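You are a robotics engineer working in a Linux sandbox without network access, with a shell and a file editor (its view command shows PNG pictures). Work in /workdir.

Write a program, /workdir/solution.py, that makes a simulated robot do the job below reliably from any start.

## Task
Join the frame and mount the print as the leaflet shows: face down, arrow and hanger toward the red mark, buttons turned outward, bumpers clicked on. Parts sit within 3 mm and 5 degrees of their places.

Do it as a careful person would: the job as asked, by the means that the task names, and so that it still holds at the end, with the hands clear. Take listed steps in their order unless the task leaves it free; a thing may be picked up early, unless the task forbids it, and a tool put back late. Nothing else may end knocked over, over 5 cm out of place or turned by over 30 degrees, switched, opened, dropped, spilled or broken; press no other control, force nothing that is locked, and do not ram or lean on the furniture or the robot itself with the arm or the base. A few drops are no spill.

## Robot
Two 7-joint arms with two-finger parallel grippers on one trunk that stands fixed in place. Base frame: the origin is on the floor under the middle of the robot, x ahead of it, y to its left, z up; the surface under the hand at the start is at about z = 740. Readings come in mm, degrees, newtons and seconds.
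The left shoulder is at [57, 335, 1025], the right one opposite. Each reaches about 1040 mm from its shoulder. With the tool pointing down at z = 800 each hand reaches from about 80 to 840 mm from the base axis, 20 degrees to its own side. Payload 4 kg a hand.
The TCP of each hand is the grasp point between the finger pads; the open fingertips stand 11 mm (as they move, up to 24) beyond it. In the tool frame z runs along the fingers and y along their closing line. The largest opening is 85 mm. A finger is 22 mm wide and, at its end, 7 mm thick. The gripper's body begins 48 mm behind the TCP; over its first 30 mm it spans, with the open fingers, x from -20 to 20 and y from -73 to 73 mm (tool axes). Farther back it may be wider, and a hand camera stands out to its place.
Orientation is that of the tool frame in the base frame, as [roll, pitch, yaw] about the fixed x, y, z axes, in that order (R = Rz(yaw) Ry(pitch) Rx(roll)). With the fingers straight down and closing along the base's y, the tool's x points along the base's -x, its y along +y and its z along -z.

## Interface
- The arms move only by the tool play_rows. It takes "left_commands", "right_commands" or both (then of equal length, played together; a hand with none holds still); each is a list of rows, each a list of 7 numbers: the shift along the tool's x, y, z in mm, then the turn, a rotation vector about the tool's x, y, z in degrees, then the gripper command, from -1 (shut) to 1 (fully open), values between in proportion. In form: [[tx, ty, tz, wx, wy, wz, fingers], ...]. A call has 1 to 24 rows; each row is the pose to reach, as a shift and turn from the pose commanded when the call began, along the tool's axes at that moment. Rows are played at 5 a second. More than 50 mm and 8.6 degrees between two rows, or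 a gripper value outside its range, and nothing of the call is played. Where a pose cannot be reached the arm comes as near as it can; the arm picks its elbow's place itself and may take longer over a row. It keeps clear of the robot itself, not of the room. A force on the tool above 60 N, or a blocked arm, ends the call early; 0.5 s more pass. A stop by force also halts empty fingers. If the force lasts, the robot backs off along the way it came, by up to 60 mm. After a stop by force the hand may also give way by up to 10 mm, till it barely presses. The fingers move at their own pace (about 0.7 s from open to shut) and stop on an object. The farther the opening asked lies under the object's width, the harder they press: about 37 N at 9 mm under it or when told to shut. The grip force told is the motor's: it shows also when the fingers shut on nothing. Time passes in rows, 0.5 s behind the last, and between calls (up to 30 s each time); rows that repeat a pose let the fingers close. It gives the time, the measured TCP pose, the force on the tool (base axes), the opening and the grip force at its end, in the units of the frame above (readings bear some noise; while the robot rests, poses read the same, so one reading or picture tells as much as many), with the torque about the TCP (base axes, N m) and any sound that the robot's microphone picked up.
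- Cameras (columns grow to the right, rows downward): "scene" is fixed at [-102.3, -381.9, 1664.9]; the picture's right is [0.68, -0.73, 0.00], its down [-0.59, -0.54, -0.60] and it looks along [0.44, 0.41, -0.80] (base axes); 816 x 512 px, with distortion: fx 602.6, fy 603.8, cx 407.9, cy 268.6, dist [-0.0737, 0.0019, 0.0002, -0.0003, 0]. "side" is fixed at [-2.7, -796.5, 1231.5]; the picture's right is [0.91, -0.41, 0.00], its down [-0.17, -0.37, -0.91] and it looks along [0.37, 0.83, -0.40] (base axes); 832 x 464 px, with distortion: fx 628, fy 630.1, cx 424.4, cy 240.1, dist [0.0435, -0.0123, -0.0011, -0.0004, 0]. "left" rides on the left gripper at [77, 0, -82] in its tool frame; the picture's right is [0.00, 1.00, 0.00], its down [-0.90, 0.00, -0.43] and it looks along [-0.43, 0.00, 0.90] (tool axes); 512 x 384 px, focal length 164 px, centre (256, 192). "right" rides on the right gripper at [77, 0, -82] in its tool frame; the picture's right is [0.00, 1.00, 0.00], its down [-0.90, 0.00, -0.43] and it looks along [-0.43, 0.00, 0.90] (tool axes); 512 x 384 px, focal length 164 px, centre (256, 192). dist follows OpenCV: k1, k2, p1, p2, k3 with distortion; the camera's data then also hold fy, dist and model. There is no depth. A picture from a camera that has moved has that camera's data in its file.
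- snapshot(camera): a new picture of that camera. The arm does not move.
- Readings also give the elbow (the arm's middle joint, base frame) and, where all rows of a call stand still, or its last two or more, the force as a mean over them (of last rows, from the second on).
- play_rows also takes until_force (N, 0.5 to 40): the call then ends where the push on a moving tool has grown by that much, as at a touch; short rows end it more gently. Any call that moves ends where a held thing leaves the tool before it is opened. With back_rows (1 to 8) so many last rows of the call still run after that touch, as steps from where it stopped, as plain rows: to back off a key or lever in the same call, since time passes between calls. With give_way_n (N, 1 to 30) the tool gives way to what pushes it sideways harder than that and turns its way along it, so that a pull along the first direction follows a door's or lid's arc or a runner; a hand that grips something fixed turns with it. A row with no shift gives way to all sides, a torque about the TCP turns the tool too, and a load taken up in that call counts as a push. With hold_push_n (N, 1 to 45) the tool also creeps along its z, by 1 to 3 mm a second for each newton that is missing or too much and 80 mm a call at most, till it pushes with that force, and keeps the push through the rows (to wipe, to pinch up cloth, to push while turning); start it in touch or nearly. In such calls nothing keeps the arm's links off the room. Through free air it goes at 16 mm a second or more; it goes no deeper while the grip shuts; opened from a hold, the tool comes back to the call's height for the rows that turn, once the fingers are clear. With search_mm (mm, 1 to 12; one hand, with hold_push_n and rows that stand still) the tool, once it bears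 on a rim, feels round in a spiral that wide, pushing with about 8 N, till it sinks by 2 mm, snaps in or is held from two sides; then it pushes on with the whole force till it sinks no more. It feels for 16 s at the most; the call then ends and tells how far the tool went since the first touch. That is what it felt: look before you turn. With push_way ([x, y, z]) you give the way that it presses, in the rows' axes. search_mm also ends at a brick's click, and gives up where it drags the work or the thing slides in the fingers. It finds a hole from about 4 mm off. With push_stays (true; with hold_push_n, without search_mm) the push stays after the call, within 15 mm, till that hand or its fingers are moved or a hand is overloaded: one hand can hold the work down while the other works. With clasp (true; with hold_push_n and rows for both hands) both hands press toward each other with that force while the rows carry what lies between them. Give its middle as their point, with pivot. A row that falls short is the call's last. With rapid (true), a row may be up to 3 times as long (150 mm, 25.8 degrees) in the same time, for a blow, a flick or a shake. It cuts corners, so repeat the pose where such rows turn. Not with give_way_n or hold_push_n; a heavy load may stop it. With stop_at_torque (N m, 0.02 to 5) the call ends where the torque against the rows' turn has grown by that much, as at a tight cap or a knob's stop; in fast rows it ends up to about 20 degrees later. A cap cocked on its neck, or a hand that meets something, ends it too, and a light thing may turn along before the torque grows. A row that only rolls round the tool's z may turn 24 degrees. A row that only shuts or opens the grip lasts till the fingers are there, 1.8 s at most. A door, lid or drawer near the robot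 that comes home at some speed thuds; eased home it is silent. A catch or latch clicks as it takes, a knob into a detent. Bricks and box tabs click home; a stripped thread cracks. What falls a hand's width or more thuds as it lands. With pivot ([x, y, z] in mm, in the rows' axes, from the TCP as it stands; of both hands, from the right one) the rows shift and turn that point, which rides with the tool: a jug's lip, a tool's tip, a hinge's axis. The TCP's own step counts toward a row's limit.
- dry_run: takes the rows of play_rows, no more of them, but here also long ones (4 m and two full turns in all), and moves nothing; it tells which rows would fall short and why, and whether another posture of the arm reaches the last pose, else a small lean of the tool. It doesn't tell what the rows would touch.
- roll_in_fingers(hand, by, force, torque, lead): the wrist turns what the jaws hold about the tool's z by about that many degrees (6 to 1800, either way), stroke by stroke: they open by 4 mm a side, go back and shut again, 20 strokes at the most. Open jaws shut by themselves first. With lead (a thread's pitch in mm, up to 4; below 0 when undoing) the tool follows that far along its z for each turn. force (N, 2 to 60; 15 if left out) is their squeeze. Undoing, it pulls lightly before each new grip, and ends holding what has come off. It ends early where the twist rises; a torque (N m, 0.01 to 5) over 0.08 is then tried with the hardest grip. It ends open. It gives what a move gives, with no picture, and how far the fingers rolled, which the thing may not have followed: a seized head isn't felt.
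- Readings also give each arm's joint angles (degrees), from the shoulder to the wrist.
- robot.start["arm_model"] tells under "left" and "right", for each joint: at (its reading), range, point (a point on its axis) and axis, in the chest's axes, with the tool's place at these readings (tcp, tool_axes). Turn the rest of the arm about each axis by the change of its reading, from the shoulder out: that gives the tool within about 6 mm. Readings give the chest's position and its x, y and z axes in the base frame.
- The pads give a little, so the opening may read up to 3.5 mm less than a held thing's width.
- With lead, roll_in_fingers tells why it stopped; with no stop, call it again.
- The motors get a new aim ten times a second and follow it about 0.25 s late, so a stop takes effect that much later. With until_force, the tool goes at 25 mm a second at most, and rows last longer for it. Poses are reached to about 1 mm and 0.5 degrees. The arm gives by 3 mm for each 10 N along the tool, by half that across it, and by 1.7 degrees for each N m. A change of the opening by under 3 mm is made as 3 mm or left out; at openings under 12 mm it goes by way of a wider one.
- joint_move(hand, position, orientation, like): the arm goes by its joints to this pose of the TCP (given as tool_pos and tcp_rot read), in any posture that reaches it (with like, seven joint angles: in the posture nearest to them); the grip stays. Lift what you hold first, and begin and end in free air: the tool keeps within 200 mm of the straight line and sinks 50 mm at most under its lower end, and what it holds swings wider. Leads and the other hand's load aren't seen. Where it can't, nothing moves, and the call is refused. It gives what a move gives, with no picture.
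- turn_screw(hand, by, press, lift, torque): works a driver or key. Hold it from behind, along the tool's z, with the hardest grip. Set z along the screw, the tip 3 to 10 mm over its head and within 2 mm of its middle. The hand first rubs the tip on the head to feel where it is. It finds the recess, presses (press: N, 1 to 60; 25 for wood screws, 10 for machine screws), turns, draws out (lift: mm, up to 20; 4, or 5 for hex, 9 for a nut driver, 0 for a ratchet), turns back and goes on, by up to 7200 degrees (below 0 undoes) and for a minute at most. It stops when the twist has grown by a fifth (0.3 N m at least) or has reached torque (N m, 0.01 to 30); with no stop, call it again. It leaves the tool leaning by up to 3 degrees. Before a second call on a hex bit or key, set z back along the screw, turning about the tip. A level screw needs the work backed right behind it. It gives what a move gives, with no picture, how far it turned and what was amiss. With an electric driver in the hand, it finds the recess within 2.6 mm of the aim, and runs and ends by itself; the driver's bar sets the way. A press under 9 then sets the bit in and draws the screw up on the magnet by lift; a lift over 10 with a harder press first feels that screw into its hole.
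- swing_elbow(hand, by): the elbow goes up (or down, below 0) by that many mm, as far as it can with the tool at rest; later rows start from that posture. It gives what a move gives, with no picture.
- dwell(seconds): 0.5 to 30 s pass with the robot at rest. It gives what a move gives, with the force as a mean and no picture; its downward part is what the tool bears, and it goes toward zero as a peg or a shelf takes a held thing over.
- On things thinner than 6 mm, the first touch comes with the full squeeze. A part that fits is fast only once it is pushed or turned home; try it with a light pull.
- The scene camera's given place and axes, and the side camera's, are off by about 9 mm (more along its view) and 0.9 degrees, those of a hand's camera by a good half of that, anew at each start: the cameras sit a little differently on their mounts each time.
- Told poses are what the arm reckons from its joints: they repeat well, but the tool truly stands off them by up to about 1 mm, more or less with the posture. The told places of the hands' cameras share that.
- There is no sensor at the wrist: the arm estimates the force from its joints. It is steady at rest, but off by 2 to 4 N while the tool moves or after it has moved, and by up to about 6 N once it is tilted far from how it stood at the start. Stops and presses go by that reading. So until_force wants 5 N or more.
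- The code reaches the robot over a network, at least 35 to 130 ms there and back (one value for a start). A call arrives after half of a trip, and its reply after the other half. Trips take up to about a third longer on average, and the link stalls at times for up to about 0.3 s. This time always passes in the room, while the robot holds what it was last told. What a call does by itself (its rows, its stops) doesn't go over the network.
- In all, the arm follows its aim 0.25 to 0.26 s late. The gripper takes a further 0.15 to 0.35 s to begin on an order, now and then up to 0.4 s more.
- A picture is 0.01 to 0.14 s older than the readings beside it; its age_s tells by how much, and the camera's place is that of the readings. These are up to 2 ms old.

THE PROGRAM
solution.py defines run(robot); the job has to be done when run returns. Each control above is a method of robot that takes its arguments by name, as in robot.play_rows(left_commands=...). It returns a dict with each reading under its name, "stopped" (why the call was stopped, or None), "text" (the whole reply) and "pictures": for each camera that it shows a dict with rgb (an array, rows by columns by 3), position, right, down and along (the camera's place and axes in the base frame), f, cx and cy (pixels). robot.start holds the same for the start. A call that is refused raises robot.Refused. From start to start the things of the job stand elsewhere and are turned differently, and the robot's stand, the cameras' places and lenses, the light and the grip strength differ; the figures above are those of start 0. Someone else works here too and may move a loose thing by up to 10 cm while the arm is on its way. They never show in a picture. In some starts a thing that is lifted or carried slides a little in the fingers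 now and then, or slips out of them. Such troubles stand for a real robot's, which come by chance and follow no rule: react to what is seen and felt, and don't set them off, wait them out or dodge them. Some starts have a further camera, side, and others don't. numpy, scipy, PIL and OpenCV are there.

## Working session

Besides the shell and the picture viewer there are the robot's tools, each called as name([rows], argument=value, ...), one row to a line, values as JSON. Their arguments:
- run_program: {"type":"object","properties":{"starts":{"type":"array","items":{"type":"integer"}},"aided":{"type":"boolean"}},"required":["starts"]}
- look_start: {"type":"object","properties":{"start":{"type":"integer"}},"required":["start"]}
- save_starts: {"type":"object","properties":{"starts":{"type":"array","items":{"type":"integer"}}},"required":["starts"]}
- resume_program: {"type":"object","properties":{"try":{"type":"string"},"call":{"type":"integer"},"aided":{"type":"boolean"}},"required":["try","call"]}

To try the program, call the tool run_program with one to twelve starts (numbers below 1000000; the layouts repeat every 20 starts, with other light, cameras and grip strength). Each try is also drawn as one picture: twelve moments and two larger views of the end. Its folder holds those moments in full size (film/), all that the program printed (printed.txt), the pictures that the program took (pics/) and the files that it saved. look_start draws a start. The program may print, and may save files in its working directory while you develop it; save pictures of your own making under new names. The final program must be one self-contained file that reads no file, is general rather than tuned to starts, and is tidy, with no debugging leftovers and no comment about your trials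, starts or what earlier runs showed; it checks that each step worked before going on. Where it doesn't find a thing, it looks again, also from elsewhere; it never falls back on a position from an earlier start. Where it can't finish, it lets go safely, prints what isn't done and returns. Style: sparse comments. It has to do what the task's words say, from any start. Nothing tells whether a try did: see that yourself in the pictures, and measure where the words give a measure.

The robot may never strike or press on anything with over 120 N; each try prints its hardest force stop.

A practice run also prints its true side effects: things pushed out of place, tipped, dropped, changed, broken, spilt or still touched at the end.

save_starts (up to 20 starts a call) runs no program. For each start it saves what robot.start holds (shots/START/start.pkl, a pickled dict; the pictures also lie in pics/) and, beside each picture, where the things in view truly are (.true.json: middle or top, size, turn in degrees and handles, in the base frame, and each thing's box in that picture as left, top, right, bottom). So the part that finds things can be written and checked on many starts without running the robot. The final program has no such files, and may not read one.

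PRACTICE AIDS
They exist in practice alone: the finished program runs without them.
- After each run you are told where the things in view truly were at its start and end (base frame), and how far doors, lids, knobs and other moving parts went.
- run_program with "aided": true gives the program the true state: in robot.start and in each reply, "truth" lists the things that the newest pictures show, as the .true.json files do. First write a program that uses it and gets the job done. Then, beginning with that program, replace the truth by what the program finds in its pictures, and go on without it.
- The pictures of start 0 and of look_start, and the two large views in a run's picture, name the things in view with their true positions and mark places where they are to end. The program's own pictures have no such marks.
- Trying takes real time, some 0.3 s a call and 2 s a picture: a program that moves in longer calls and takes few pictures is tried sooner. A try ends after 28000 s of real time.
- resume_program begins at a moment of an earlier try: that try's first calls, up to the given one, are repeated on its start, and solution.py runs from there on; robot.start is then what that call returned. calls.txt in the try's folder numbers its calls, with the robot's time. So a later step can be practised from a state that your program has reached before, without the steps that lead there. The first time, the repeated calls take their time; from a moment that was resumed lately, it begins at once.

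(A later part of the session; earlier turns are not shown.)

run_program(starts=[112,113,114,115,116,117,118,119,120,121,122,123])

```text
start 112: the program ran to its end; ended at 1250 s after 838 calls; force stops 0; side effects: none; picture: runs/066_start112/film.png
truly, at the start (base frame, mm): long moulding middle [565.0, -200.0, 761.0], turned -90.0 degrees; long moulding middle [414.0, -183.0, 761.0], turned -84.0 degrees; short moulding middle [485.0, -200.0, 761.0], turned -90.0 degrees; short moulding middle [299.0, -192.0, 761.0], turned 115.0 degrees; butterfly key middle [306.0, 259.0, 758.0], turned 139.0 degrees; butterfly key middle [330.0, 131.0, 758.0], turned 63.0 degrees; butterfly key middle [302.0, 20.0, 758.0], turned -90.0 degrees; butterfly key middle [306.0, -55.0, 758.0], turned -102.0 degrees; acrylic sheet middle [302.0, 395.0, 817.0], turned -90.0 degrees; large window mount middle [388.0, 395.0, 817.0], turned -90.0 degrees; river print middle [473.0, 395.0, 817.0], turned 90.0 degrees; buttoned back middle [557.0, 395.0, 817.0], turned -90.0 degrees; wall bumper middle [397.0, 255.0, 757.0], turned -63.0 degrees; wall bumper middle [327.0, 100.0, 757.0], turned -179.0 degrees; upper right frame button middle [554.0, 353.0, 871.0], turned to -0.0 degrees (shut 90.0, open 0.0); right frame button middle [555.0, 316.0, 815.0], turned to 0.0 degrees (shut 90.0, open 0.0)
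truly, at the end (base frame, mm): long moulding middle [390.0, 99.0, 771.0], turned -90.0 degrees; long moulding middle [545.0, 100.0, 771.0], turned 90.0 degrees; short moulding middle [467.0, 202.0, 771.0], turned -180.0 degrees; short moulding middle [468.0, -3.0, 771.0], turned 0.0 degrees; butterfly key middle [387.0, -7.0, 775.0], turned 138.0 degrees; butterfly key middle [549.0, -7.0, 775.0], turned 46.0 degrees; butterfly key middle [548.0, 206.0, 775.0], turned -45.0 degrees; butterfly key middle [386.0, 205.0, 775.0], turned -135.0 degrees; acrylic sheet middle [467.0, 101.0, 768.0], turned -90.0 degrees; large window mount middle [466.0, 101.0, 770.0], turned -90.0 degrees; river print middle [467.0, 100.0, 771.0], turned -90.0 degrees; buttoned back middle [467.0, 100.0, 776.0], turned -89.0 degrees; wall bumper middle [428.0, 167.0, 780.0], turned -45.0 degrees; wall bumper middle [430.0, 31.0, 780.0], turned 136.0 degrees; left frame button middle [466.0, 181.0, 779.0], turned to 90.0 degrees (shut 90.0, open 0.0); lower left frame button middle [410.0, 139.0, 779.0], turned to 90.0 degrees (shut 90.0, open 0.0)
truly, parts that move: upper right frame button turns from 90 (shut) to 0 (open) degrees: -0 at the start, -0 to 90 on the way, 90 at the end; right frame button turns from 90 (shut) to 0 (open) degrees: 0 at the start, 0 to 90 on the way, 90 at the end; upper left frame button turns from 90 (shut) to 0 (open) degrees: -0 at the start, -0 to 90 on the way, 90 at the end; lower right frame button turns from 90 (shut) to 0 (open) degrees: 0 at the start, 0 to 90 on the way, 90 at the end; lower left frame button turns from 90 (shut) to 0 (open) degrees: 0 at the start, 0 to 90 on the way, 90 at the end; left frame button turns from 90 (shut) to 0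 (open) degrees: 0 at the start, 0 to 90 on the way, 90 at the end

start 113: the program ran to its end; ended at 1281 s after 889 calls; force stops 0; side effects: none; picture: runs/066_start113/film.png
truly, at the start (base frame, mm): long moulding middle [568.0, -217.0, 761.0], turned -93.0 degrees; long moulding middle [396.0, -224.0, 761.0], turned 89.0 degrees; short moulding middle [507.0, -240.0, 761.0], turned -90.0 degrees; short moulding middle [288.0, -239.0, 761.0], turned 121.0 degrees; butterfly key middle [332.0, 139.0, 758.0], turned -167.0 degrees; butterfly key middle [332.0, -73.0, 758.0], turned 155.0 degrees; butterfly key middle [431.0, 209.0, 758.0], turned -141.0 degrees; butterfly key middle [302.0, -80.0, 758.0], turned -90.0 degrees; acrylic sheet middle [302.0, 345.0, 817.0], turned -90.0 degrees; large window mount middle [388.0, 345.0, 817.0], turned -90.0 degrees; river print middle [473.0, 345.0, 817.0], turned 90.0 degrees; buttoned back middle [558.0, 345.0, 817.0], turned -90.0 degrees; wall bumper middle [509.0, 204.0, 757.0], turned 12.0 degrees; wall bumper middle [334.0, 1.0, 757.0], turned 88.0 degrees; upper right frame button middle [554.0, 303.0, 871.0], turned to -0.0 degrees (shut 90.0, open 0.0); upper left frame button middle [554.0, 383.0, 871.0], turned to -0.0 degrees (shut 90.0, open 0.0)
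truly, at the end (base frame, mm): long moulding middle [391.0, 50.0, 771.0], turned -90.0 degrees; long moulding middle [545.0, 49.0, 771.0], turned 90.0 degrees; short moulding middle [468.0, 152.0, 771.0], turned -180.0 degrees; short moulding middle [468.0, -53.0, 771.0], turned 0.0 degrees; butterfly key middle [387.0, 156.0, 775.0], turned -137.0 degrees; butterfly key middle [549.0, -56.0, 775.0], turned -135.0 degrees; butterfly key middle [387.0, -56.0, 775.0], turned -45.0 degrees; butterfly key middle [549.0, 156.0, 775.0], turned -46.0 degrees; acrylic sheet middle [468.0, 51.0, 768.0], turned -90.0 degrees; large window mount middle [468.0, 51.0, 770.0], turned -90.0 degrees; river print middle [468.0, 51.0, 771.0], turned -90.0 degrees; buttoned back middle [467.0, 50.0, 776.0], turned -90.0 degrees; wall bumper middle [429.0, 118.0, 780.0], turned -37.0 degrees; wall bumper middle [430.0, -18.0, 780.0], turned 61.0 degrees; left frame button middle [467.0, 131.0, 779.0], turned to 90.0 degrees (shut 90.0, open 0.0); baby t-shirt middle [735.0, 420.0, 775.0], its own corners (two of the hem, then the upper outer ends) [[767.0, 443.0, 745.0], [785.0, 373.0, 745.0], [774.0, 359.0, 745.0], [671.0, 469.0, 745.0]], the middle of its top edge [732.0, 377.0, 782.0], 22% lying open
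truly, parts that move: upper right frame button turns from 90 (shut) to 0 (open) degrees: -0 at the start, -0 to 90 on the way, 90 at the end; upper left frame button turns from 90 (shut) to 0 (open) degrees: -0 at the start, -0 to 90 on the way, 90 at the end; right frame button turns from 90 (shut) to 0 (open) degrees: 0 at the start, 0 to 90 on the way, 90 at the end; lower right frame button turns from 90 (shut) to 0 (open) degrees: 0 at the start, 0 to 90 on the way, 90 at the end; lower left frame button turns from 90 (shut) to 0 (open) degrees: 0 at the start, 0 to 90 on the way, 90 at the end; left frame button turns from 90 (shut) to 0 (open) degrees: 0 at the start, 0 to 90 on the way, 90 at the end

start 114: the program ran to its end; ended at 1239 s after 849 calls; force stops 0; side effects: none; picture: runs/066_start114/film.png
truly, at the start (base frame, mm): long moulding middle [565.0, -300.0, 761.0], turned -90.0 degrees; long moulding middle [405.0, -300.0, 761.0], turned -90.0 degrees; short moulding middle [485.0, -300.0, 761.0], turned -90.0 degrees; short moulding middle [325.0, -300.0, 761.0], turned -90.0 degrees; butterfly key middle [336.0, 125.0, 758.0], turned -20.0 degrees; butterfly key middle [302.0, 80.0, 758.0], turned -90.0 degrees; butterfly key middle [331.0, -97.0, 758.0], turned 14.0 degrees; butterfly key middle [302.0, -130.0, 758.0], turned -90.0 degrees; acrylic sheet middle [302.0, 295.0, 817.0], turned -90.0 degrees; large window mount middle [388.0, 295.0, 817.0], turned -90.0 degrees; river print middle [473.0, 295.0, 817.0], turned 90.0 degrees; buttoned back middle [557.0, 295.0, 817.0], turned -90.0 degrees; wall bumper middle [311.0, 38.0, 757.0], turned 92.0 degrees; wall bumper middle [319.0, -8.0, 757.0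], turned 92.0 degrees; upper right frame button middle [554.0, 253.0, 871.0], turned to -0.0 degrees (shut 90.0, open 0.0); right frame button middle [555.0, 216.0, 815.0], turned to 0.0 degrees (shut 90.0, open 0.0)
truly, at the end (base frame, mm): long moulding middle [545.0, 1.0, 771.0], turned 90.0 degrees; long moulding middle [390.0, 0.0, 771.0], turned -90.0 degrees; short moulding middle [468.0, 103.0, 771.0], turned -180.0 degrees; short moulding middle [468.0, -102.0, 771.0], turned 0.0 degrees; butterfly key middle [549.0, -105.0, 775.0], turned 46.0 degrees; butterfly key middle [387.0, -106.0, 775.0], turned -44.0 degrees; butterfly key middle [387.0, 106.0, 775.0], turned 46.0 degrees; butterfly key middle [549.0, 107.0, 775.0], turned -43.0 degrees; acrylic sheet middle [467.0, 2.0, 768.0], turned -90.0 degrees; large window mount middle [467.0, 2.0, 770.0], turned -90.0 degrees; river print middle [467.0, 2.0, 771.0], turned -90.0 degrees; buttoned back middle [468.0, 1.0, 776.0], turned -90.0 degrees; wall bumper middle [431.0, -67.0, 780.0], turned 49.0 degrees; wall bumper middle [430.0, 69.0, 780.0], turned 48.0 degrees; baby t-shirt middle [735.0, 371.0, 775.0], its own corners (two of the hem, then the upper outer ends) [[767.0, 393.0, 745.0], [785.0, 324.0, 745.0], [774.0, 309.0, 745.0], [671.0, 419.0, 745.0]], the middle of its top edge [732.0, 327.0, 782.0], 22% lying open
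truly, parts that move: upper right frame button turns from 90 (shut) to 0 (open) degrees: -0 at the start, -0 to 90 on the way, 90 at the end; right frame button turns from 90 (shut) to 0 (open) degrees: 0 at the start, 0 to 90 on the way, 90 at the end; upper left frame button turns from 90 (shut) to 0 (open) degrees: -0 at the start, -0 to 90 on the way, 90 at the end; left frame button turns from 90 (shut) to 0 (open) degrees: 0 at the start, 0 to 90 on the way, 90 at the end; lower right frame button turns from 90 (shut) to 0 (open) degrees: 0 at the start, 0 to 90 on the way, 90 at the end; lower left frame button turns from 90 (shut) to 0 (open) degrees: 0 at the start, 0 to 90 on the way, 90 at the end

start 115: the program ran to its end; ended at 1350 s after 939 calls; force stops 0; side effects: none; picture: runs/066_start115/film.png
truly, at the start (base frame, mm): long moulding middle [569.0, -258.0, 760.0], turned 77.0 degrees; long moulding middle [355.0, -200.0, 761.0], turned -90.0 degrees; short moulding middle [408.0, -148.0, 761.0], turned 91.0 degrees; short moulding middle [269.0, -289.0, 761.0], turned 65.0 degrees; butterfly key middle [331.0, 259.0, 758.0], turned 0.0 degrees; butterfly key middle [279.0, 186.0, 758.0], turned -25.0 degrees; butterfly key middle [268.0, 16.0, 758.0], turned 50.0 degrees; butterfly key middle [550.0, 13.0, 758.0], turned 10.0 degrees; acrylic sheet middle [252.0, 395.0, 817.0], turned -90.0 degrees; large window mount middle [338.0, 395.0, 817.0], turned -90.0 degrees; river print middle [423.0, 395.0, 817.0], turned 90.0 degrees; buttoned back middle [508.0, 395.0, 817.0], turned -90.0 degrees; wall bumper middle [260.0, 155.0, 757.0], turned 27.0 degrees; wall bumper middle [264.0, 91.0, 757.0], turned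 163.0 degrees; upper right frame button middle [504.0, 353.0, 871.0], turned to -0.0 degrees (shut 90.0, open 0.0); right frame button middle [505.0, 316.0, 815.0], turned to -0.0 degrees (shut 90.0, open 0.0)
truly, at the end (base frame, mm): long moulding middle [341.0, 100.0, 771.0], turned -90.0 degrees; long moulding middle [495.0, 100.0, 771.0], turned 90.0 degrees; short moulding middle [418.0, 202.0, 771.0], turned 180.0 degrees; short moulding middle [418.0, -2.0, 771.0], turned 0.0 degrees; butterfly key middle [499.0, -6.0, 775.0], turned 46.0 degrees; butterfly key middle [337.0, 206.0, 775.0], turned 46.0 degrees; butterfly key middle [499.0, 206.0, 775.0], turned 135.0 degrees; butterfly key middle [337.0, -6.0, 775.0], turned 137.0 degrees; acrylic sheet middle [417.0, 101.0, 768.0], turned -90.0 degrees; large window mount middle [417.0, 101.0, 770.0], turned -90.0 degrees; river print middle [417.0, 101.0, 771.0], turned -90.0 degrees; buttoned back middle [419.0, 101.0, 776.0], turned -90.0 degrees; wall bumper middle [381.0, 33.0, 780.0], turned -19.0 degrees; wall bumper middle [381.0, 169.0, 780.0], turned 122.0 degrees; left frame button middle [419.0, 182.0, 779.0], turned to 90.0 degrees (shut 90.0, open 0.0); baby t-shirt middle [685.0, 470.0, 775.0], its own corners (two of the hem, then the upper outer ends) [[717.0, 493.0, 745.0], [735.0, 423.0, 745.0], [724.0, 409.0, 745.0], [621.0, 519.0, 745.0]], the middle of its top edge [682.0, 427.0, 782.0], 22% lying open
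truly, parts that move: upper right frame button turns from 90 (shut) to 0 (open) degrees: -0 at the start, -0 to 90 on the way, 90 at the end; right frame button turns from 90 (shut) to 0 (open) degrees: -0 at the start, -0 to 90 on the way, 90 at the end; upper left frame button turns from 90 (shut) to 0 (open) degrees: -0 at the start, -0 to 90 on the way, 90 at the end; lower right frame button turns from 90 (shut) to 0 (open) degrees: 0 at the start, 0 to 90 on the way, 90 at the end; lower left frame button turns from 90 (shut) to 0 (open) degrees: 0 at the start, 0 to 90 on the way, 90 at the end; left frame button turns from 90 (shut) to 0 (open) degrees: 0 at the start, 0 to 90 on the way, 90 at the end

start 116: the program ran to its end; ended at 1177 s after 828 calls; force stops 0; side effects: none; picture: runs/066_start116/film.png
truly, at the start (base frame, mm): long moulding middle [565.0, -250.0, 761.0], turned -90.0 degrees; long moulding middle [408.0, -286.0, 761.0], turned 93.0 degrees; short moulding middle [485.0, -319.0, 761.0], turned 104.0 degrees; short moulding middle [287.0, -254.0, 761.0], turned 119.0 degrees; butterfly key middle [310.0, 163.0, 758.0], turned -91.0 degrees; butterfly key middle [310.0, 200.0, 758.0], turned 90.0 degrees; butterfly key middle [328.0, -25.0, 758.0], turned 65.0 degrees; butterfly key middle [302.0, -80.0, 758.0], turned -90.0 degrees; acrylic sheet middle [302.0, 345.0, 817.0], turned -90.0 degrees; large window mount middle [388.0, 345.0, 817.0], turned -90.0 degrees; river print middle [473.0, 345.0, 817.0], turned 90.0 degrees; buttoned back middle [557.0, 345.0, 817.0], turned -90.0 degrees; wall bumper middle [312.0, 73.0, 757.0], turned -109.0 degrees; wall bumper middle [302.0, 25.0, 757.0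], turned -90.0 degrees; upper right frame button middle [554.0, 303.0, 871.0], turned to -0.0 degrees (shut 90.0, open 0.0); upper left frame button middle [554.0, 383.0, 871.0], turned to -0.0 degrees (shut 90.0, open 0.0)
truly, at the end (base frame, mm): long moulding middle [391.0, 50.0, 771.0], turned -90.0 degrees; long moulding middle [545.0, 50.0, 771.0], turned 90.0 degrees; short moulding middle [468.0, 152.0, 771.0], turned -180.0 degrees; short moulding middle [468.0, -53.0, 771.0], turned 0.0 degrees; butterfly key middle [387.0, 156.0, 775.0], turned -135.0 degrees; butterfly key middle [387.0, -56.0, 775.0], turned 135.0 degrees; butterfly key middle [549.0, -56.0, 775.0], turned 45.0 degrees; butterfly key middle [550.0, 156.0, 775.0], turned -46.0 degrees; acrylic sheet middle [468.0, 51.0, 768.0], turned -90.0 degrees; large window mount middle [467.0, 51.0, 770.0], turned -90.0 degrees; river print middle [467.0, 51.0, 771.0], turned -90.0 degrees; buttoned back middle [469.0, 50.0, 776.0], turned -90.0 degrees; wall bumper middle [430.0, 118.0, 780.0], turned -155.0 degrees; wall bumper middle [431.0, -18.0, 780.0], turned -131.0 degrees; left frame button middle [468.0, 131.0, 779.0], turned to 90.0 degrees (shut 90.0, open 0.0); baby t-shirt middle [735.0, 421.0, 775.0], its own corners (two of the hem, then the upper outer ends) [[767.0, 443.0, 745.0], [785.0, 374.0, 745.0], [774.0, 359.0, 745.0], [671.0, 469.0, 745.0]], the middle of its top edge [732.0, 377.0, 782.0], 22% lying open
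truly, parts that move: upper right frame button turns from 90 (shut) to 0 (open) degrees: -0 at the start, -0 to 90 on the way, 90 at the end; upper left frame button turns from 90 (shut) to 0 (open) degrees: -0 at the start, -0 to 90 on the way, 90 at the end; right frame button turns from 90 (shut) to 0 (open) degrees: 0 at the start, 0 to 90 on the way, 90 at the end; lower right frame button turns from 90 (shut) to 0 (open) degrees: 0 at the start, 0 to 90 on the way, 90 at the end; lower left frame button turns from 90 (shut) to 0 (open) degrees: 0 at the start, 0 to 90 on the way, 90 at the end; left frame button turns from 90 (shut) to 0 (open) degrees: 0 at the start, 0 to 90 on the way, 90 at the end

start 117: the program ran to its end; ended at 1314 s after 947 calls; force stops 0; side effects: none; picture: runs/066_start117/film.png
truly, at the start (base frame, mm): long moulding middle [583.0, -296.0, 761.0], turned 97.0 degrees; long moulding middle [405.0, -250.0, 761.0], turned -90.0 degrees; short moulding middle [485.0, -250.0, 761.0], turned -90.0 degrees; short moulding middle [287.0, -275.0, 761.0], turned 126.0 degrees; butterfly key middle [302.0, 180.0, 758.0], turned -90.0 degrees; butterfly key middle [302.0, 130.0, 758.0], turned -90.0 degrees; butterfly key middle [330.0, 168.0, 758.0], turned 102.0 degrees; butterfly key middle [327.0, -109.0, 758.0], turned 85.0 degrees; acrylic sheet middle [302.0, 345.0, 817.0], turned -90.0 degrees; large window mount middle [388.0, 345.0, 817.0], turned -90.0 degrees; river print middle [473.0, 345.0, 817.0], turned 90.0 degrees; buttoned back middle [557.0, 345.0, 817.0], turned -90.0 degrees; wall bumper middle [406.0, -105.0, 757.0], turned -77.0 degrees; wall bumper middle [337.0, -66.0, 757.0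], turned 57.0 degrees; upper right frame button middle [554.0, 303.0, 871.0], turned to -0.0 degrees (shut 90.0, open 0.0); right frame button middle [555.0, 266.0, 815.0], turned to 0.0 degrees (shut 90.0, open 0.0)
truly, at the end (base frame, mm): long moulding middle [545.0, 50.0, 771.0], turned 90.0 degrees; long moulding middle [391.0, 50.0, 771.0], turned -90.0 degrees; short moulding middle [468.0, 152.0, 771.0], turned -180.0 degrees; short moulding middle [469.0, -52.0, 771.0], turned 0.0 degrees; butterfly key middle [549.0, -56.0, 775.0], turned -135.0 degrees; butterfly key middle [550.0, 156.0, 775.0], turned -45.0 degrees; butterfly key middle [387.0, -56.0, 775.0], turned 135.0 degrees; butterfly key middle [387.0, 156.0, 775.0], turned 46.0 degrees; acrylic sheet middle [468.0, 51.0, 768.0], turned -90.0 degrees; large window mount middle [468.0, 51.0, 770.0], turned -90.0 degrees; river print middle [468.0, 51.0, 771.0], turned -90.0 degrees; buttoned back middle [469.0, 51.0, 776.0], turned -90.0 degrees; wall bumper middle [431.0, -17.0, 780.0], turned -63.0 degrees; wall bumper middle [431.0, 119.0, 780.0], turned 68.0 degrees; left frame button middle [469.0, 132.0, 779.0], turned to 90.0 degrees (shut 90.0, open 0.0); baby t-shirt middle [735.0, 421.0, 775.0], its own corners (two of the hem, then the upper outer ends) [[767.0, 443.0, 745.0], [785.0, 374.0, 745.0], [774.0, 359.0, 745.0], [671.0, 469.0, 745.0]], the middle of its top edge [732.0, 377.0, 782.0], 22% lying open
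truly, parts that move: upper right frame button turns from 90 (shut) to 0 (open) degrees: -0 at the start, -0 to 90 on the way, 90 at the end; right frame button turns from 90 (shut) to 0 (open) degrees: 0 at the start, 0 to 90 on the way, 90 at the end; upper left frame button turns from 90 (shut) to 0 (open) degrees: -0 at the start, -0 to 90 on the way, 90 at the end; lower right frame button turns from 90 (shut) to 0 (open) degrees: 0 at the start, 0 to 90 on the way, 90 at the end; lower left frame button turns from 90 (shut) to 0 (open) degrees: 0 at the start, 0 to 90 on the way, 90 at the end; left frame button turns from 90 (shut) to 0 (open) degrees: 0 at the start, 0 to 90 on the way, 90 at the end

start 118: the program ran to its end; ended at 1135 s after 783 calls; force stops 0; side effects: none; picture: runs/066_start118/film.png
truly, at the start (base frame, mm): long moulding middle [565.0, -300.0, 761.0], turned -90.0 degrees; long moulding middle [405.0, -300.0, 761.0], turned -90.0 degrees; short moulding middle [477.0, -263.0, 761.0], turned 79.0 degrees; short moulding middle [325.0, -300.0, 761.0], turned -90.0 degrees; butterfly key middle [302.0, 130.0, 758.0], turned -90.0 degrees; butterfly key middle [316.0, -93.0, 758.0], turned 71.0 degrees; butterfly key middle [353.0, -160.0, 758.0], turned 82.0 degrees; butterfly key middle [333.0, 62.0, 758.0], turned 41.0 degrees; acrylic sheet middle [302.0, 295.0, 817.0], turned -90.0 degrees; large window mount middle [388.0, 295.0, 817.0], turned -90.0 degrees; river print middle [473.0, 295.0, 817.0], turned 90.0 degrees; buttoned back middle [557.0, 295.0, 817.0], turned -90.0 degrees; wall bumper middle [535.0, 154.0, 757.0], turned 175.0 degrees; wall bumper middle [302.0, -25.0, 757.0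], turned -90.0 degrees; upper right frame button middle [554.0, 253.0, 871.0], turned to -0.0 degrees (shut 90.0, open 0.0); right frame button middle [555.0, 216.0, 815.0], turned to 0.0 degrees (shut 90.0, open 0.0)
truly, at the end (base frame, mm): long moulding middle [390.0, 1.0, 771.0], turned -90.0 degrees; long moulding middle [544.0, 1.0, 771.0], turned 90.0 degrees; short moulding middle [468.0, 103.0, 771.0], turned -180.0 degrees; short moulding middle [468.0, -102.0, 771.0], turned 0.0 degrees; butterfly key middle [548.0, -105.0, 775.0], turned 46.0 degrees; butterfly key middle [549.0, 107.0, 775.0], turned 135.0 degrees; butterfly key middle [386.0, 107.0, 775.0], turned 45.0 degrees; butterfly key middle [386.0, -106.0, 775.0], turned -43.0 degrees; acrylic sheet middle [467.0, 2.0, 768.0], turned -90.0 degrees; large window mount middle [467.0, 2.0, 770.0], turned -90.0 degrees; river print middle [466.0, 1.0, 771.0], turned -90.0 degrees; buttoned back middle [467.0, 0.0, 776.0], turned -89.0 degrees; wall bumper middle [429.0, 68.0, 780.0], turned 178.0 degrees; wall bumper middle [430.0, -68.0, 780.0], turned -132.0 degrees; baby t-shirt middle [735.0, 371.0, 775.0], its own corners (two of the hem, then the upper outer ends) [[767.0, 393.0, 745.0], [785.0, 324.0, 745.0], [774.0, 309.0, 745.0], [671.0, 419.0, 745.0]], the middle of its top edge [732.0, 327.0, 782.0], 22% lying open
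truly, parts that move: upper right frame button turns from 90 (shut) to 0 (open) degrees: -0 at the start, -0 to 90 on the way, 90 at the end; right frame button turns from 90 (shut) to 0 (open) degrees: 0 at the start, 0 to 90 on the way, 90 at the end; upper left frame button turns from 90 (shut) to 0 (open) degrees: -0 at the start, -0 to 90 on the way, 90 at the end; left frame button turns from 90 (shut) to 0 (open) degrees: 0 at the start, 0 to 90 on the way, 90 at the end; lower right frame button turns from 90 (shut) to 0 (open) degrees: 0 at the start, 0 to 90 on the way, 90 at the end; lower left frame button turns from 90 (shut) to 0 (open) degrees: 0 at the start, 0 to 90 on the way, 90 at the end

start 119: the program ran to its end; ended at 1229 s after 865 calls; force stops 0; side effects: none; picture: runs/066_start119/film.png
truly, at the start (base frame, mm): long moulding middle [565.0, -250.0, 761.0], turned -90.0 degrees; long moulding middle [384.0, -308.0, 761.0], turned -85.0 degrees; short moulding middle [497.0, -275.0, 761.0], turned 79.0 degrees; short moulding middle [325.0, -250.0, 761.0], turned -90.0 degrees; butterfly key middle [332.0, 171.0, 758.0], turned 86.0 degrees; butterfly key middle [307.0, 179.0, 758.0], turned -93.0 degrees; butterfly key middle [333.0, 97.0, 758.0], turned 107.0 degrees; butterfly key middle [328.0, -39.0, 758.0], turned -81.0 degrees; acrylic sheet middle [302.0, 345.0, 817.0], turned -90.0 degrees; large window mount middle [388.0, 345.0, 817.0], turned -90.0 degrees; river print middle [473.0, 345.0, 817.0], turned 90.0 degrees; buttoned back middle [558.0, 345.0, 817.0], turned -90.0 degrees; wall bumper middle [302.0, 75.0, 757.0], turned -90.0 degrees; wall bumper middle [575.0, 207.0, 757.0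], turned -29.0 degrees; upper right frame button middle [554.0, 303.0, 871.0], turned to -0.0 degrees (shut 90.0, open 0.0); right frame button middle [555.0, 266.0, 815.0], turned to -0.0 degrees (shut 90.0, open 0.0)
truly, at the end (base frame, mm): long moulding middle [391.0, 50.0, 771.0], turned -90.0 degrees; long moulding middle [545.0, 50.0, 771.0], turned 90.0 degrees; short moulding middle [468.0, 152.0, 771.0], turned 180.0 degrees; short moulding middle [468.0, -52.0, 771.0], turned 0.0 degrees; butterfly key middle [549.0, -57.0, 775.0], turned 45.0 degrees; butterfly key middle [387.0, 156.0, 775.0], turned -136.0 degrees; butterfly key middle [387.0, -56.0, 775.0], turned 138.0 degrees; butterfly key middle [549.0, 156.0, 775.0], turned -45.0 degrees; acrylic sheet middle [468.0, 51.0, 768.0], turned -90.0 degrees; large window mount middle [467.0, 51.0, 770.0], turned -90.0 degrees; river print middle [468.0, 51.0, 771.0], turned -90.0 degrees; buttoned back middle [469.0, 51.0, 776.0], turned -90.0 degrees; wall bumper middle [431.0, -17.0, 780.0], turned -135.0 degrees; wall bumper middle [431.0, 119.0, 780.0], turned -105.0 degrees; left frame button middle [469.0, 132.0, 779.0], turned to 90.0 degrees (shut 90.0, open 0.0); baby t-shirt middle [735.0, 420.0, 775.0], its own corners (two of the hem, then the upper outer ends) [[767.0, 443.0, 745.0], [785.0, 373.0, 745.0], [774.0, 359.0, 745.0], [671.0, 469.0, 745.0]], the middle of its top edge [732.0, 377.0, 782.0], 22% lying open
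truly, parts that move: upper right frame button turns from 90 (shut) to 0 (open) degrees: -0 at the start, -0 to 90 on the way, 90 at the end; right frame button turns from 90 (shut) to 0 (open) degrees: -0 at the start, -0 to 90 on the way, 90 at the end; upper left frame button turns from 90 (shut) to 0 (open) degrees: -0 at the start, -0 to 90 on the way, 90 at the end; left frame button turns from 90 (shut) to 0 (open) degrees: 0 at the start, 0 to 90 on the way, 90 at the end; lower right frame button turns from 90 (shut) to 0 (open) degrees: 0 at the start, 0 to 90 on the way, 90 at the end; lower left frame button turns from 90 (shut) to 0 (open) degrees: 0 at the start, 0 to 90 on the way, 90 at the end

start 120: the program ran to its end; ended at 1291 s after 899 calls; force stops 0; side effects: none; picture: runs/066_start120/film.png
truly, at the start (base frame, mm): long moulding middle [515.0, -250.0, 761.0], turned -90.0 degrees; long moulding middle [355.0, -250.0, 761.0], turned -90.0 degrees; short moulding middle [435.0, -250.0, 761.0], turned -90.0 degrees; short moulding middle [285.0, -215.0, 761.0], turned 96.0 degrees; butterfly key middle [283.0, 99.0, 758.0], turned -40.0 degrees; butterfly key middle [429.0, 209.0, 758.0], turned -117.0 degrees; butterfly key middle [257.0, 43.0, 758.0], turned 26.0 degrees; butterfly key middle [252.0, -80.0, 758.0], turned -90.0 degrees; acrylic sheet middle [252.0, 345.0, 817.0], turned -90.0 degrees; large window mount middle [338.0, 345.0, 817.0], turned -90.0 degrees; river print middle [423.0, 345.0, 817.0], turned 90.0 degrees; buttoned back middle [507.0, 345.0, 817.0], turned -90.0 degrees; wall bumper middle [252.0, 75.0, 757.0], turned -90.0 degrees; wall bumper middle [282.0, 4.0, 757.0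], turned -77.0 degrees; upper right frame button middle [504.0, 303.0, 871.0], turned to -0.0 degrees (shut 90.0, open 0.0); right frame button middle [505.0, 266.0, 815.0], turned to 0.0 degrees (shut 90.0, open 0.0)
truly, at the end (base frame, mm): long moulding middle [341.0, 50.0, 771.0], turned -90.0 degrees; long moulding middle [495.0, 50.0, 771.0], turned 90.0 degrees; short moulding middle [418.0, 152.0, 771.0], turned -180.0 degrees; short moulding middle [419.0, -52.0, 771.0], turned 0.0 degrees; butterfly key middle [337.0, 156.0, 775.0], turned 45.0 degrees; butterfly key middle [499.0, -57.0, 775.0], turned -135.0 degrees; butterfly key middle [337.0, -56.0, 775.0], turned -43.0 degrees; butterfly key middle [499.0, 156.0, 775.0], turned -45.0 degrees; acrylic sheet middle [418.0, 51.0, 768.0], turned -90.0 degrees; large window mount middle [418.0, 51.0, 770.0], turned -90.0 degrees; river print middle [418.0, 51.0, 771.0], turned -90.0 degrees; buttoned back middle [418.0, 50.0, 776.0], turned -89.0 degrees; wall bumper middle [381.0, -18.0, 780.0], turned -132.0 degrees; wall bumper middle [379.0, 118.0, 780.0], turned -107.0 degrees; baby t-shirt middle [685.0, 421.0, 775.0], its own corners (two of the hem, then the upper outer ends) [[717.0, 443.0, 745.0], [735.0, 374.0, 745.0], [724.0, 359.0, 745.0], [621.0, 469.0, 745.0]], the middle of its top edge [682.0, 377.0, 782.0], 22% lying open; card tray middle [685.0, 420.0, 767.0], turned 90.0 degrees
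truly, parts that move: upper right frame button turns from 90 (shut) to 0 (open) degrees: -0 at the start, -0 to 90 on the way, 90 at the end; right frame button turns from 90 (shut) to 0 (open) degrees: 0 at the start, 0 to 90 on the way, 90 at the end; upper left frame button turns from 90 (shut) to 0 (open) degrees: -0 at the start, -0 to 90 on the way, 90 at the end; lower right frame button turns from 90 (shut) to 0 (open) degrees: 0 at the start, 0 to 90 on the way, 90 at the end; lower left frame button turns from 90 (shut) to 0 (open) degrees: 0 at the start, 0 to 90 on the way, 90 at the end; left frame button turns from 90 (shut) to 0 (open) degrees: 0 at the start, 0 to 90 on the way, 90 at the end

start 121: the program ran to its end; ended at 882 s after 623 calls; force stops 0; side effects: none; picture: runs/066_start121/film.png
truly, at the start (base frame, mm): long moulding middle [597.0, -293.0, 761.0], turned -65.0 degrees; long moulding middle [394.0, -272.0, 761.0], turned 92.0 degrees; short moulding middle [485.0, -250.0, 761.0], turned -90.0 degrees; short moulding middle [314.0, -296.0, 761.0], turned -107.0 degrees; butterfly key middle [314.0, 74.0, 758.0], turned 99.0 degrees; butterfly key middle [337.0, 119.0, 758.0], turned 178.0 degrees; butterfly key middle [354.0, -105.0, 758.0], turned 15.0 degrees; butterfly key middle [302.0, -46.0, 758.0], turned 15.0 degrees; acrylic sheet middle [302.0, 345.0, 817.0], turned -90.0 degrees; large window mount middle [388.0, 345.0, 817.0], turned -90.0 degrees; river print middle [473.0, 345.0, 817.0], turned 90.0 degrees; buttoned back middle [557.0, 345.0, 817.0], turned -90.0 degrees; wall bumper middle [333.0, 18.0, 757.0], turned 72.0 degrees; wall bumper middle [431.0, -107.0, 757.0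], turned 49.0 degrees; upper right frame button middle [554.0, 303.0, 871.0], turned to -0.0 degrees (shut 90.0, open 0.0); right frame button middle [555.0, 266.0, 815.0], turned to 0.0 degrees (shut 90.0, open 0.0)
truly, at the end (base frame, mm): long moulding middle [390.0, 49.0, 771.0], turned -90.0 degrees; long moulding middle [543.0, 50.0, 771.0], turned 90.0 degrees; short moulding middle [467.0, 152.0, 771.0], turned -180.0 degrees; short moulding middle [467.0, -53.0, 771.0], turned 0.0 degrees; butterfly key middle [588.0, -1.0, 757.0], turned -140.0 degrees; butterfly key middle [548.0, -56.0, 775.0], turned 45.0 degrees; butterfly key middle [547.0, 156.0, 775.0], turned -45.0 degrees; acrylic sheet middle [302.0, 345.0, 817.0], turned -90.0 degrees; river print middle [471.0, 345.0, 817.0], turned 90.0 degrees; buttoned back middle [557.0, 345.0, 817.0], turned -90.0 degrees; wall bumper middle [333.0, 18.0, 757.0], turned 72.0 degrees; wall bumper middle [431.0, -107.0, 757.0], turned 49.0 degrees; right frame button middle [554.0, 266.0, 815.0], turned to 0.0 degrees (shut 90.0, open 0.0); baby t-shirt middle [735.0, 421.0, 775.0], its own corners (two of the hem, then the upper outer ends) [[767.0, 443.0, 745.0], [785.0, 374.0, 745.0], [774.0, 359.0, 745.0], [671.0, 469.0, 745.0]], the middle of its top edge [732.0, 377.0, 782.0], 22% lying open; card tray middle [735.0, 420.0, 767.0], turned 90.0 degrees
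truly, parts that move: upper right frame button turns from 90 (shut) to 0 (open) degrees: -0 at the start, -0 to -0 on the way, -0 at the end; right frame button turns from 90 (shut) to 0 (open) degrees: 0 at the start, 0 to 0 on the way, 0 at the end; upper left frame button turns from 90 (shut) to 0 (open) degrees: -0 at the start, -0 to -0 on the way, -0 at the end
Stopped, as a key could not be picked up. Not done: pressing in the keys, laying in the acrylic, laying in the mount, laying in the print, laying in the back, turning the buttons, clicking on the bumpers.

start 122: the program ran to its end; ended at 1160 s after 852 calls; force stops 0; side effects: none; picture: runs/066_start122/film.png
truly, at the start (base frame, mm): long moulding middle [511.0, -306.0, 761.0], turned 105.0 degrees; long moulding middle [355.0, -250.0, 761.0], turned -90.0 degrees; short moulding middle [435.0, -250.0, 761.0], turned -90.0 degrees; short moulding middle [266.0, -183.0, 761.0], turned -92.0 degrees; butterfly key middle [252.0, 180.0, 758.0], turned -90.0 degrees; butterfly key middle [280.0, 16.0, 758.0], turned -66.0 degrees; butterfly key middle [284.0, 108.0, 758.0], turned 30.0 degrees; butterfly key middle [286.0, -33.0, 758.0], turned -19.0 degrees; acrylic sheet middle [252.0, 345.0, 817.0], turned -90.0 degrees; large window mount middle [338.0, 345.0, 817.0], turned -90.0 degrees; river print middle [423.0, 345.0, 817.0], turned 90.0 degrees; buttoned back middle [508.0, 345.0, 817.0], turned -90.0 degrees; wall bumper middle [252.0, 75.0, 757.0], turned -90.0 degrees; wall bumper middle [252.0, 25.0, 757.0], turned -90.0 degrees; upper right frame button middle [504.0, 303.0, 871.0], turned to -0.0 degrees (shut 90.0, open 0.0); right frame button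 middle [505.0, 266.0, 815.0], turned to -0.0 degrees (shut 90.0, open 0.0)
truly, at the end (base frame, mm): long moulding middle [495.0, 50.0, 771.0], turned 90.0 degrees; long moulding middle [340.0, 51.0, 771.0], turned -90.0 degrees; short moulding middle [418.0, 153.0, 771.0], turned 180.0 degrees; short moulding middle [418.0, -52.0, 771.0], turned 0.0 degrees; butterfly key middle [499.0, -56.0, 775.0], turned -135.0 degrees; butterfly key middle [499.0, 156.0, 775.0], turned -46.0 degrees; butterfly key middle [337.0, 157.0, 775.0], turned 44.0 degrees; butterfly key middle [337.0, -56.0, 775.0], turned -44.0 degrees; acrylic sheet middle [417.0, 51.0, 768.0], turned -90.0 degrees; large window mount middle [417.0, 51.0, 770.0], turned -90.0 degrees; river print middle [418.0, 51.0, 771.0], turned -90.0 degrees; buttoned back middle [418.0, 50.0, 776.0], turned -90.0 degrees; wall bumper middle [379.0, 118.0, 780.0], turned -131.0 degrees; wall bumper middle [380.0, -18.0, 780.0], turned -132.0 degrees; baby t-shirt middle [685.0, 420.0, 775.0], its own corners (two of the hem, then the upper outer ends) [[717.0, 443.0, 745.0], [735.0, 373.0, 745.0], [724.0, 359.0, 745.0], [621.0, 469.0, 745.0]], the middle of its top edge [682.0, 377.0, 782.0], 22% lying open; card tray middle [685.0, 420.0, 767.0], turned 90.0 degrees
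truly, parts that move: upper right frame button turns from 90 (shut) to 0 (open) degrees: -0 at the start, -0 to 90 on the way, 90 at the end; right frame button turns from 90 (shut) to 0 (open) degrees: -0 at the start, -0 to 90 on the way, 90 at the end; upper left frame button turns from 90 (shut) to 0 (open) degrees: -0 at the start, -0 to 90 on the way, 90 at the end; lower right frame button turns from 90 (shut) to 0 (open) degrees: 0 at the start, 0 to 90 on the way, 90 at the end; lower left frame button turns from 90 (shut) to 0 (open) degrees: 0 at the start, 0 to 90 on the way, 90 at the end; left frame button turns from 90 (shut) to 0 (open) degrees: 0 at the start, 0 to 90 on the way, 90 at the end

start 123: the program ran to its end; ended at 1250 s after 885 calls; force stops 0; side effects: none; picture: runs/066_start123/film.png
truly, at the start (base frame, mm): long moulding middle [527.0, -221.0, 761.0], turned 90.0 degrees; long moulding middle [355.0, -150.0, 761.0], turned -90.0 degrees; short moulding middle [435.0, -150.0, 761.0], turned -90.0 degrees; short moulding middle [275.0, -150.0, 761.0], turned -90.0 degrees; butterfly key middle [275.0, 230.0, 758.0], turned -87.0 degrees; butterfly key middle [280.0, 308.0, 758.0], turned -43.0 degrees; butterfly key middle [289.0, 93.0, 758.0], turned -70.0 degrees; butterfly key middle [283.0, 55.0, 758.0], turned -152.0 degrees; acrylic sheet middle [252.0, 445.0, 817.0], turned -90.0 degrees; large window mount middle [338.0, 445.0, 817.0], turned -90.0 degrees; river print middle [423.0, 445.0, 817.0], turned 90.0 degrees; buttoned back middle [507.0, 445.0, 817.0], turned -90.0 degrees; wall bumper middle [281.0, -5.0, 757.0], turned 167.0 degrees; wall bumper middle [275.0, 140.0, 757.0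], turned -17.0 degrees; upper right frame button middle [504.0, 403.0, 871.0], turned to -0.0 degrees (shut 90.0, open 0.0); upper left frame button middle [504.0, 483.0, 871.0], turned to -0.0 degrees (shut 90.0, open 0.0)
truly, at the end (base frame, mm): long moulding middle [495.0, 151.0, 771.0], turned 90.0 degrees; long moulding middle [341.0, 151.0, 771.0], turned -90.0 degrees; short moulding middle [418.0, 253.0, 771.0], turned -180.0 degrees; short moulding middle [418.0, 48.0, 771.0], turned 0.0 degrees; butterfly key middle [337.0, 257.0, 775.0], turned -135.0 degrees; butterfly key middle [337.0, 45.0, 775.0], turned -44.0 degrees; butterfly key middle [499.0, 45.0, 775.0], turned 47.0 degrees; butterfly key middle [499.0, 257.0, 775.0], turned 137.0 degrees; acrylic sheet middle [418.0, 152.0, 768.0], turned -90.0 degrees; large window mount middle [417.0, 152.0, 770.0], turned -90.0 degrees; river print middle [417.0, 151.0, 771.0], turned -90.0 degrees; buttoned back middle [418.0, 151.0, 776.0], turned -89.0 degrees; wall bumper middle [379.0, 218.0, 780.0], turned 118.0 degrees; wall bumper middle [381.0, 82.0, 780.0], turned -66.0 degrees; left frame button middle [417.0, 231.0, 779.0], turned to 90.0 degrees (shut 90.0, open 0.0); upper left frame button middle [473.0, 191.0, 779.0], turned to 90.0 degrees (shut 90.0, open 0.0)
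truly, parts that move: upper right frame button turns from 90 (shut) to 0 (open) degrees: -0 at the start, -0 to 90 on the way, 90 at the end; upper left frame button turns from 90 (shut) to 0 (open) degrees: -0 at the start, -0 to 90 on the way, 90 at the end; right frame button turns from 90 (shut) to 0 (open) degrees: 0 at the start, 0 to 90 on the way, 90 at the end; lower right frame button turns from 90 (shut) to 0 (open) degrees: 0 at the start, 0 to 90 on the way, 90 at the end; lower left frame button turns from 90 (shut) to 0 (open) degrees: 0 at the start, 0 to 90 on the way, 90 at the end; left frame button turns from 90 (shut) to 0 (open) degrees: 0 at the start, 0 to 90 on the way, 90 at the end
```

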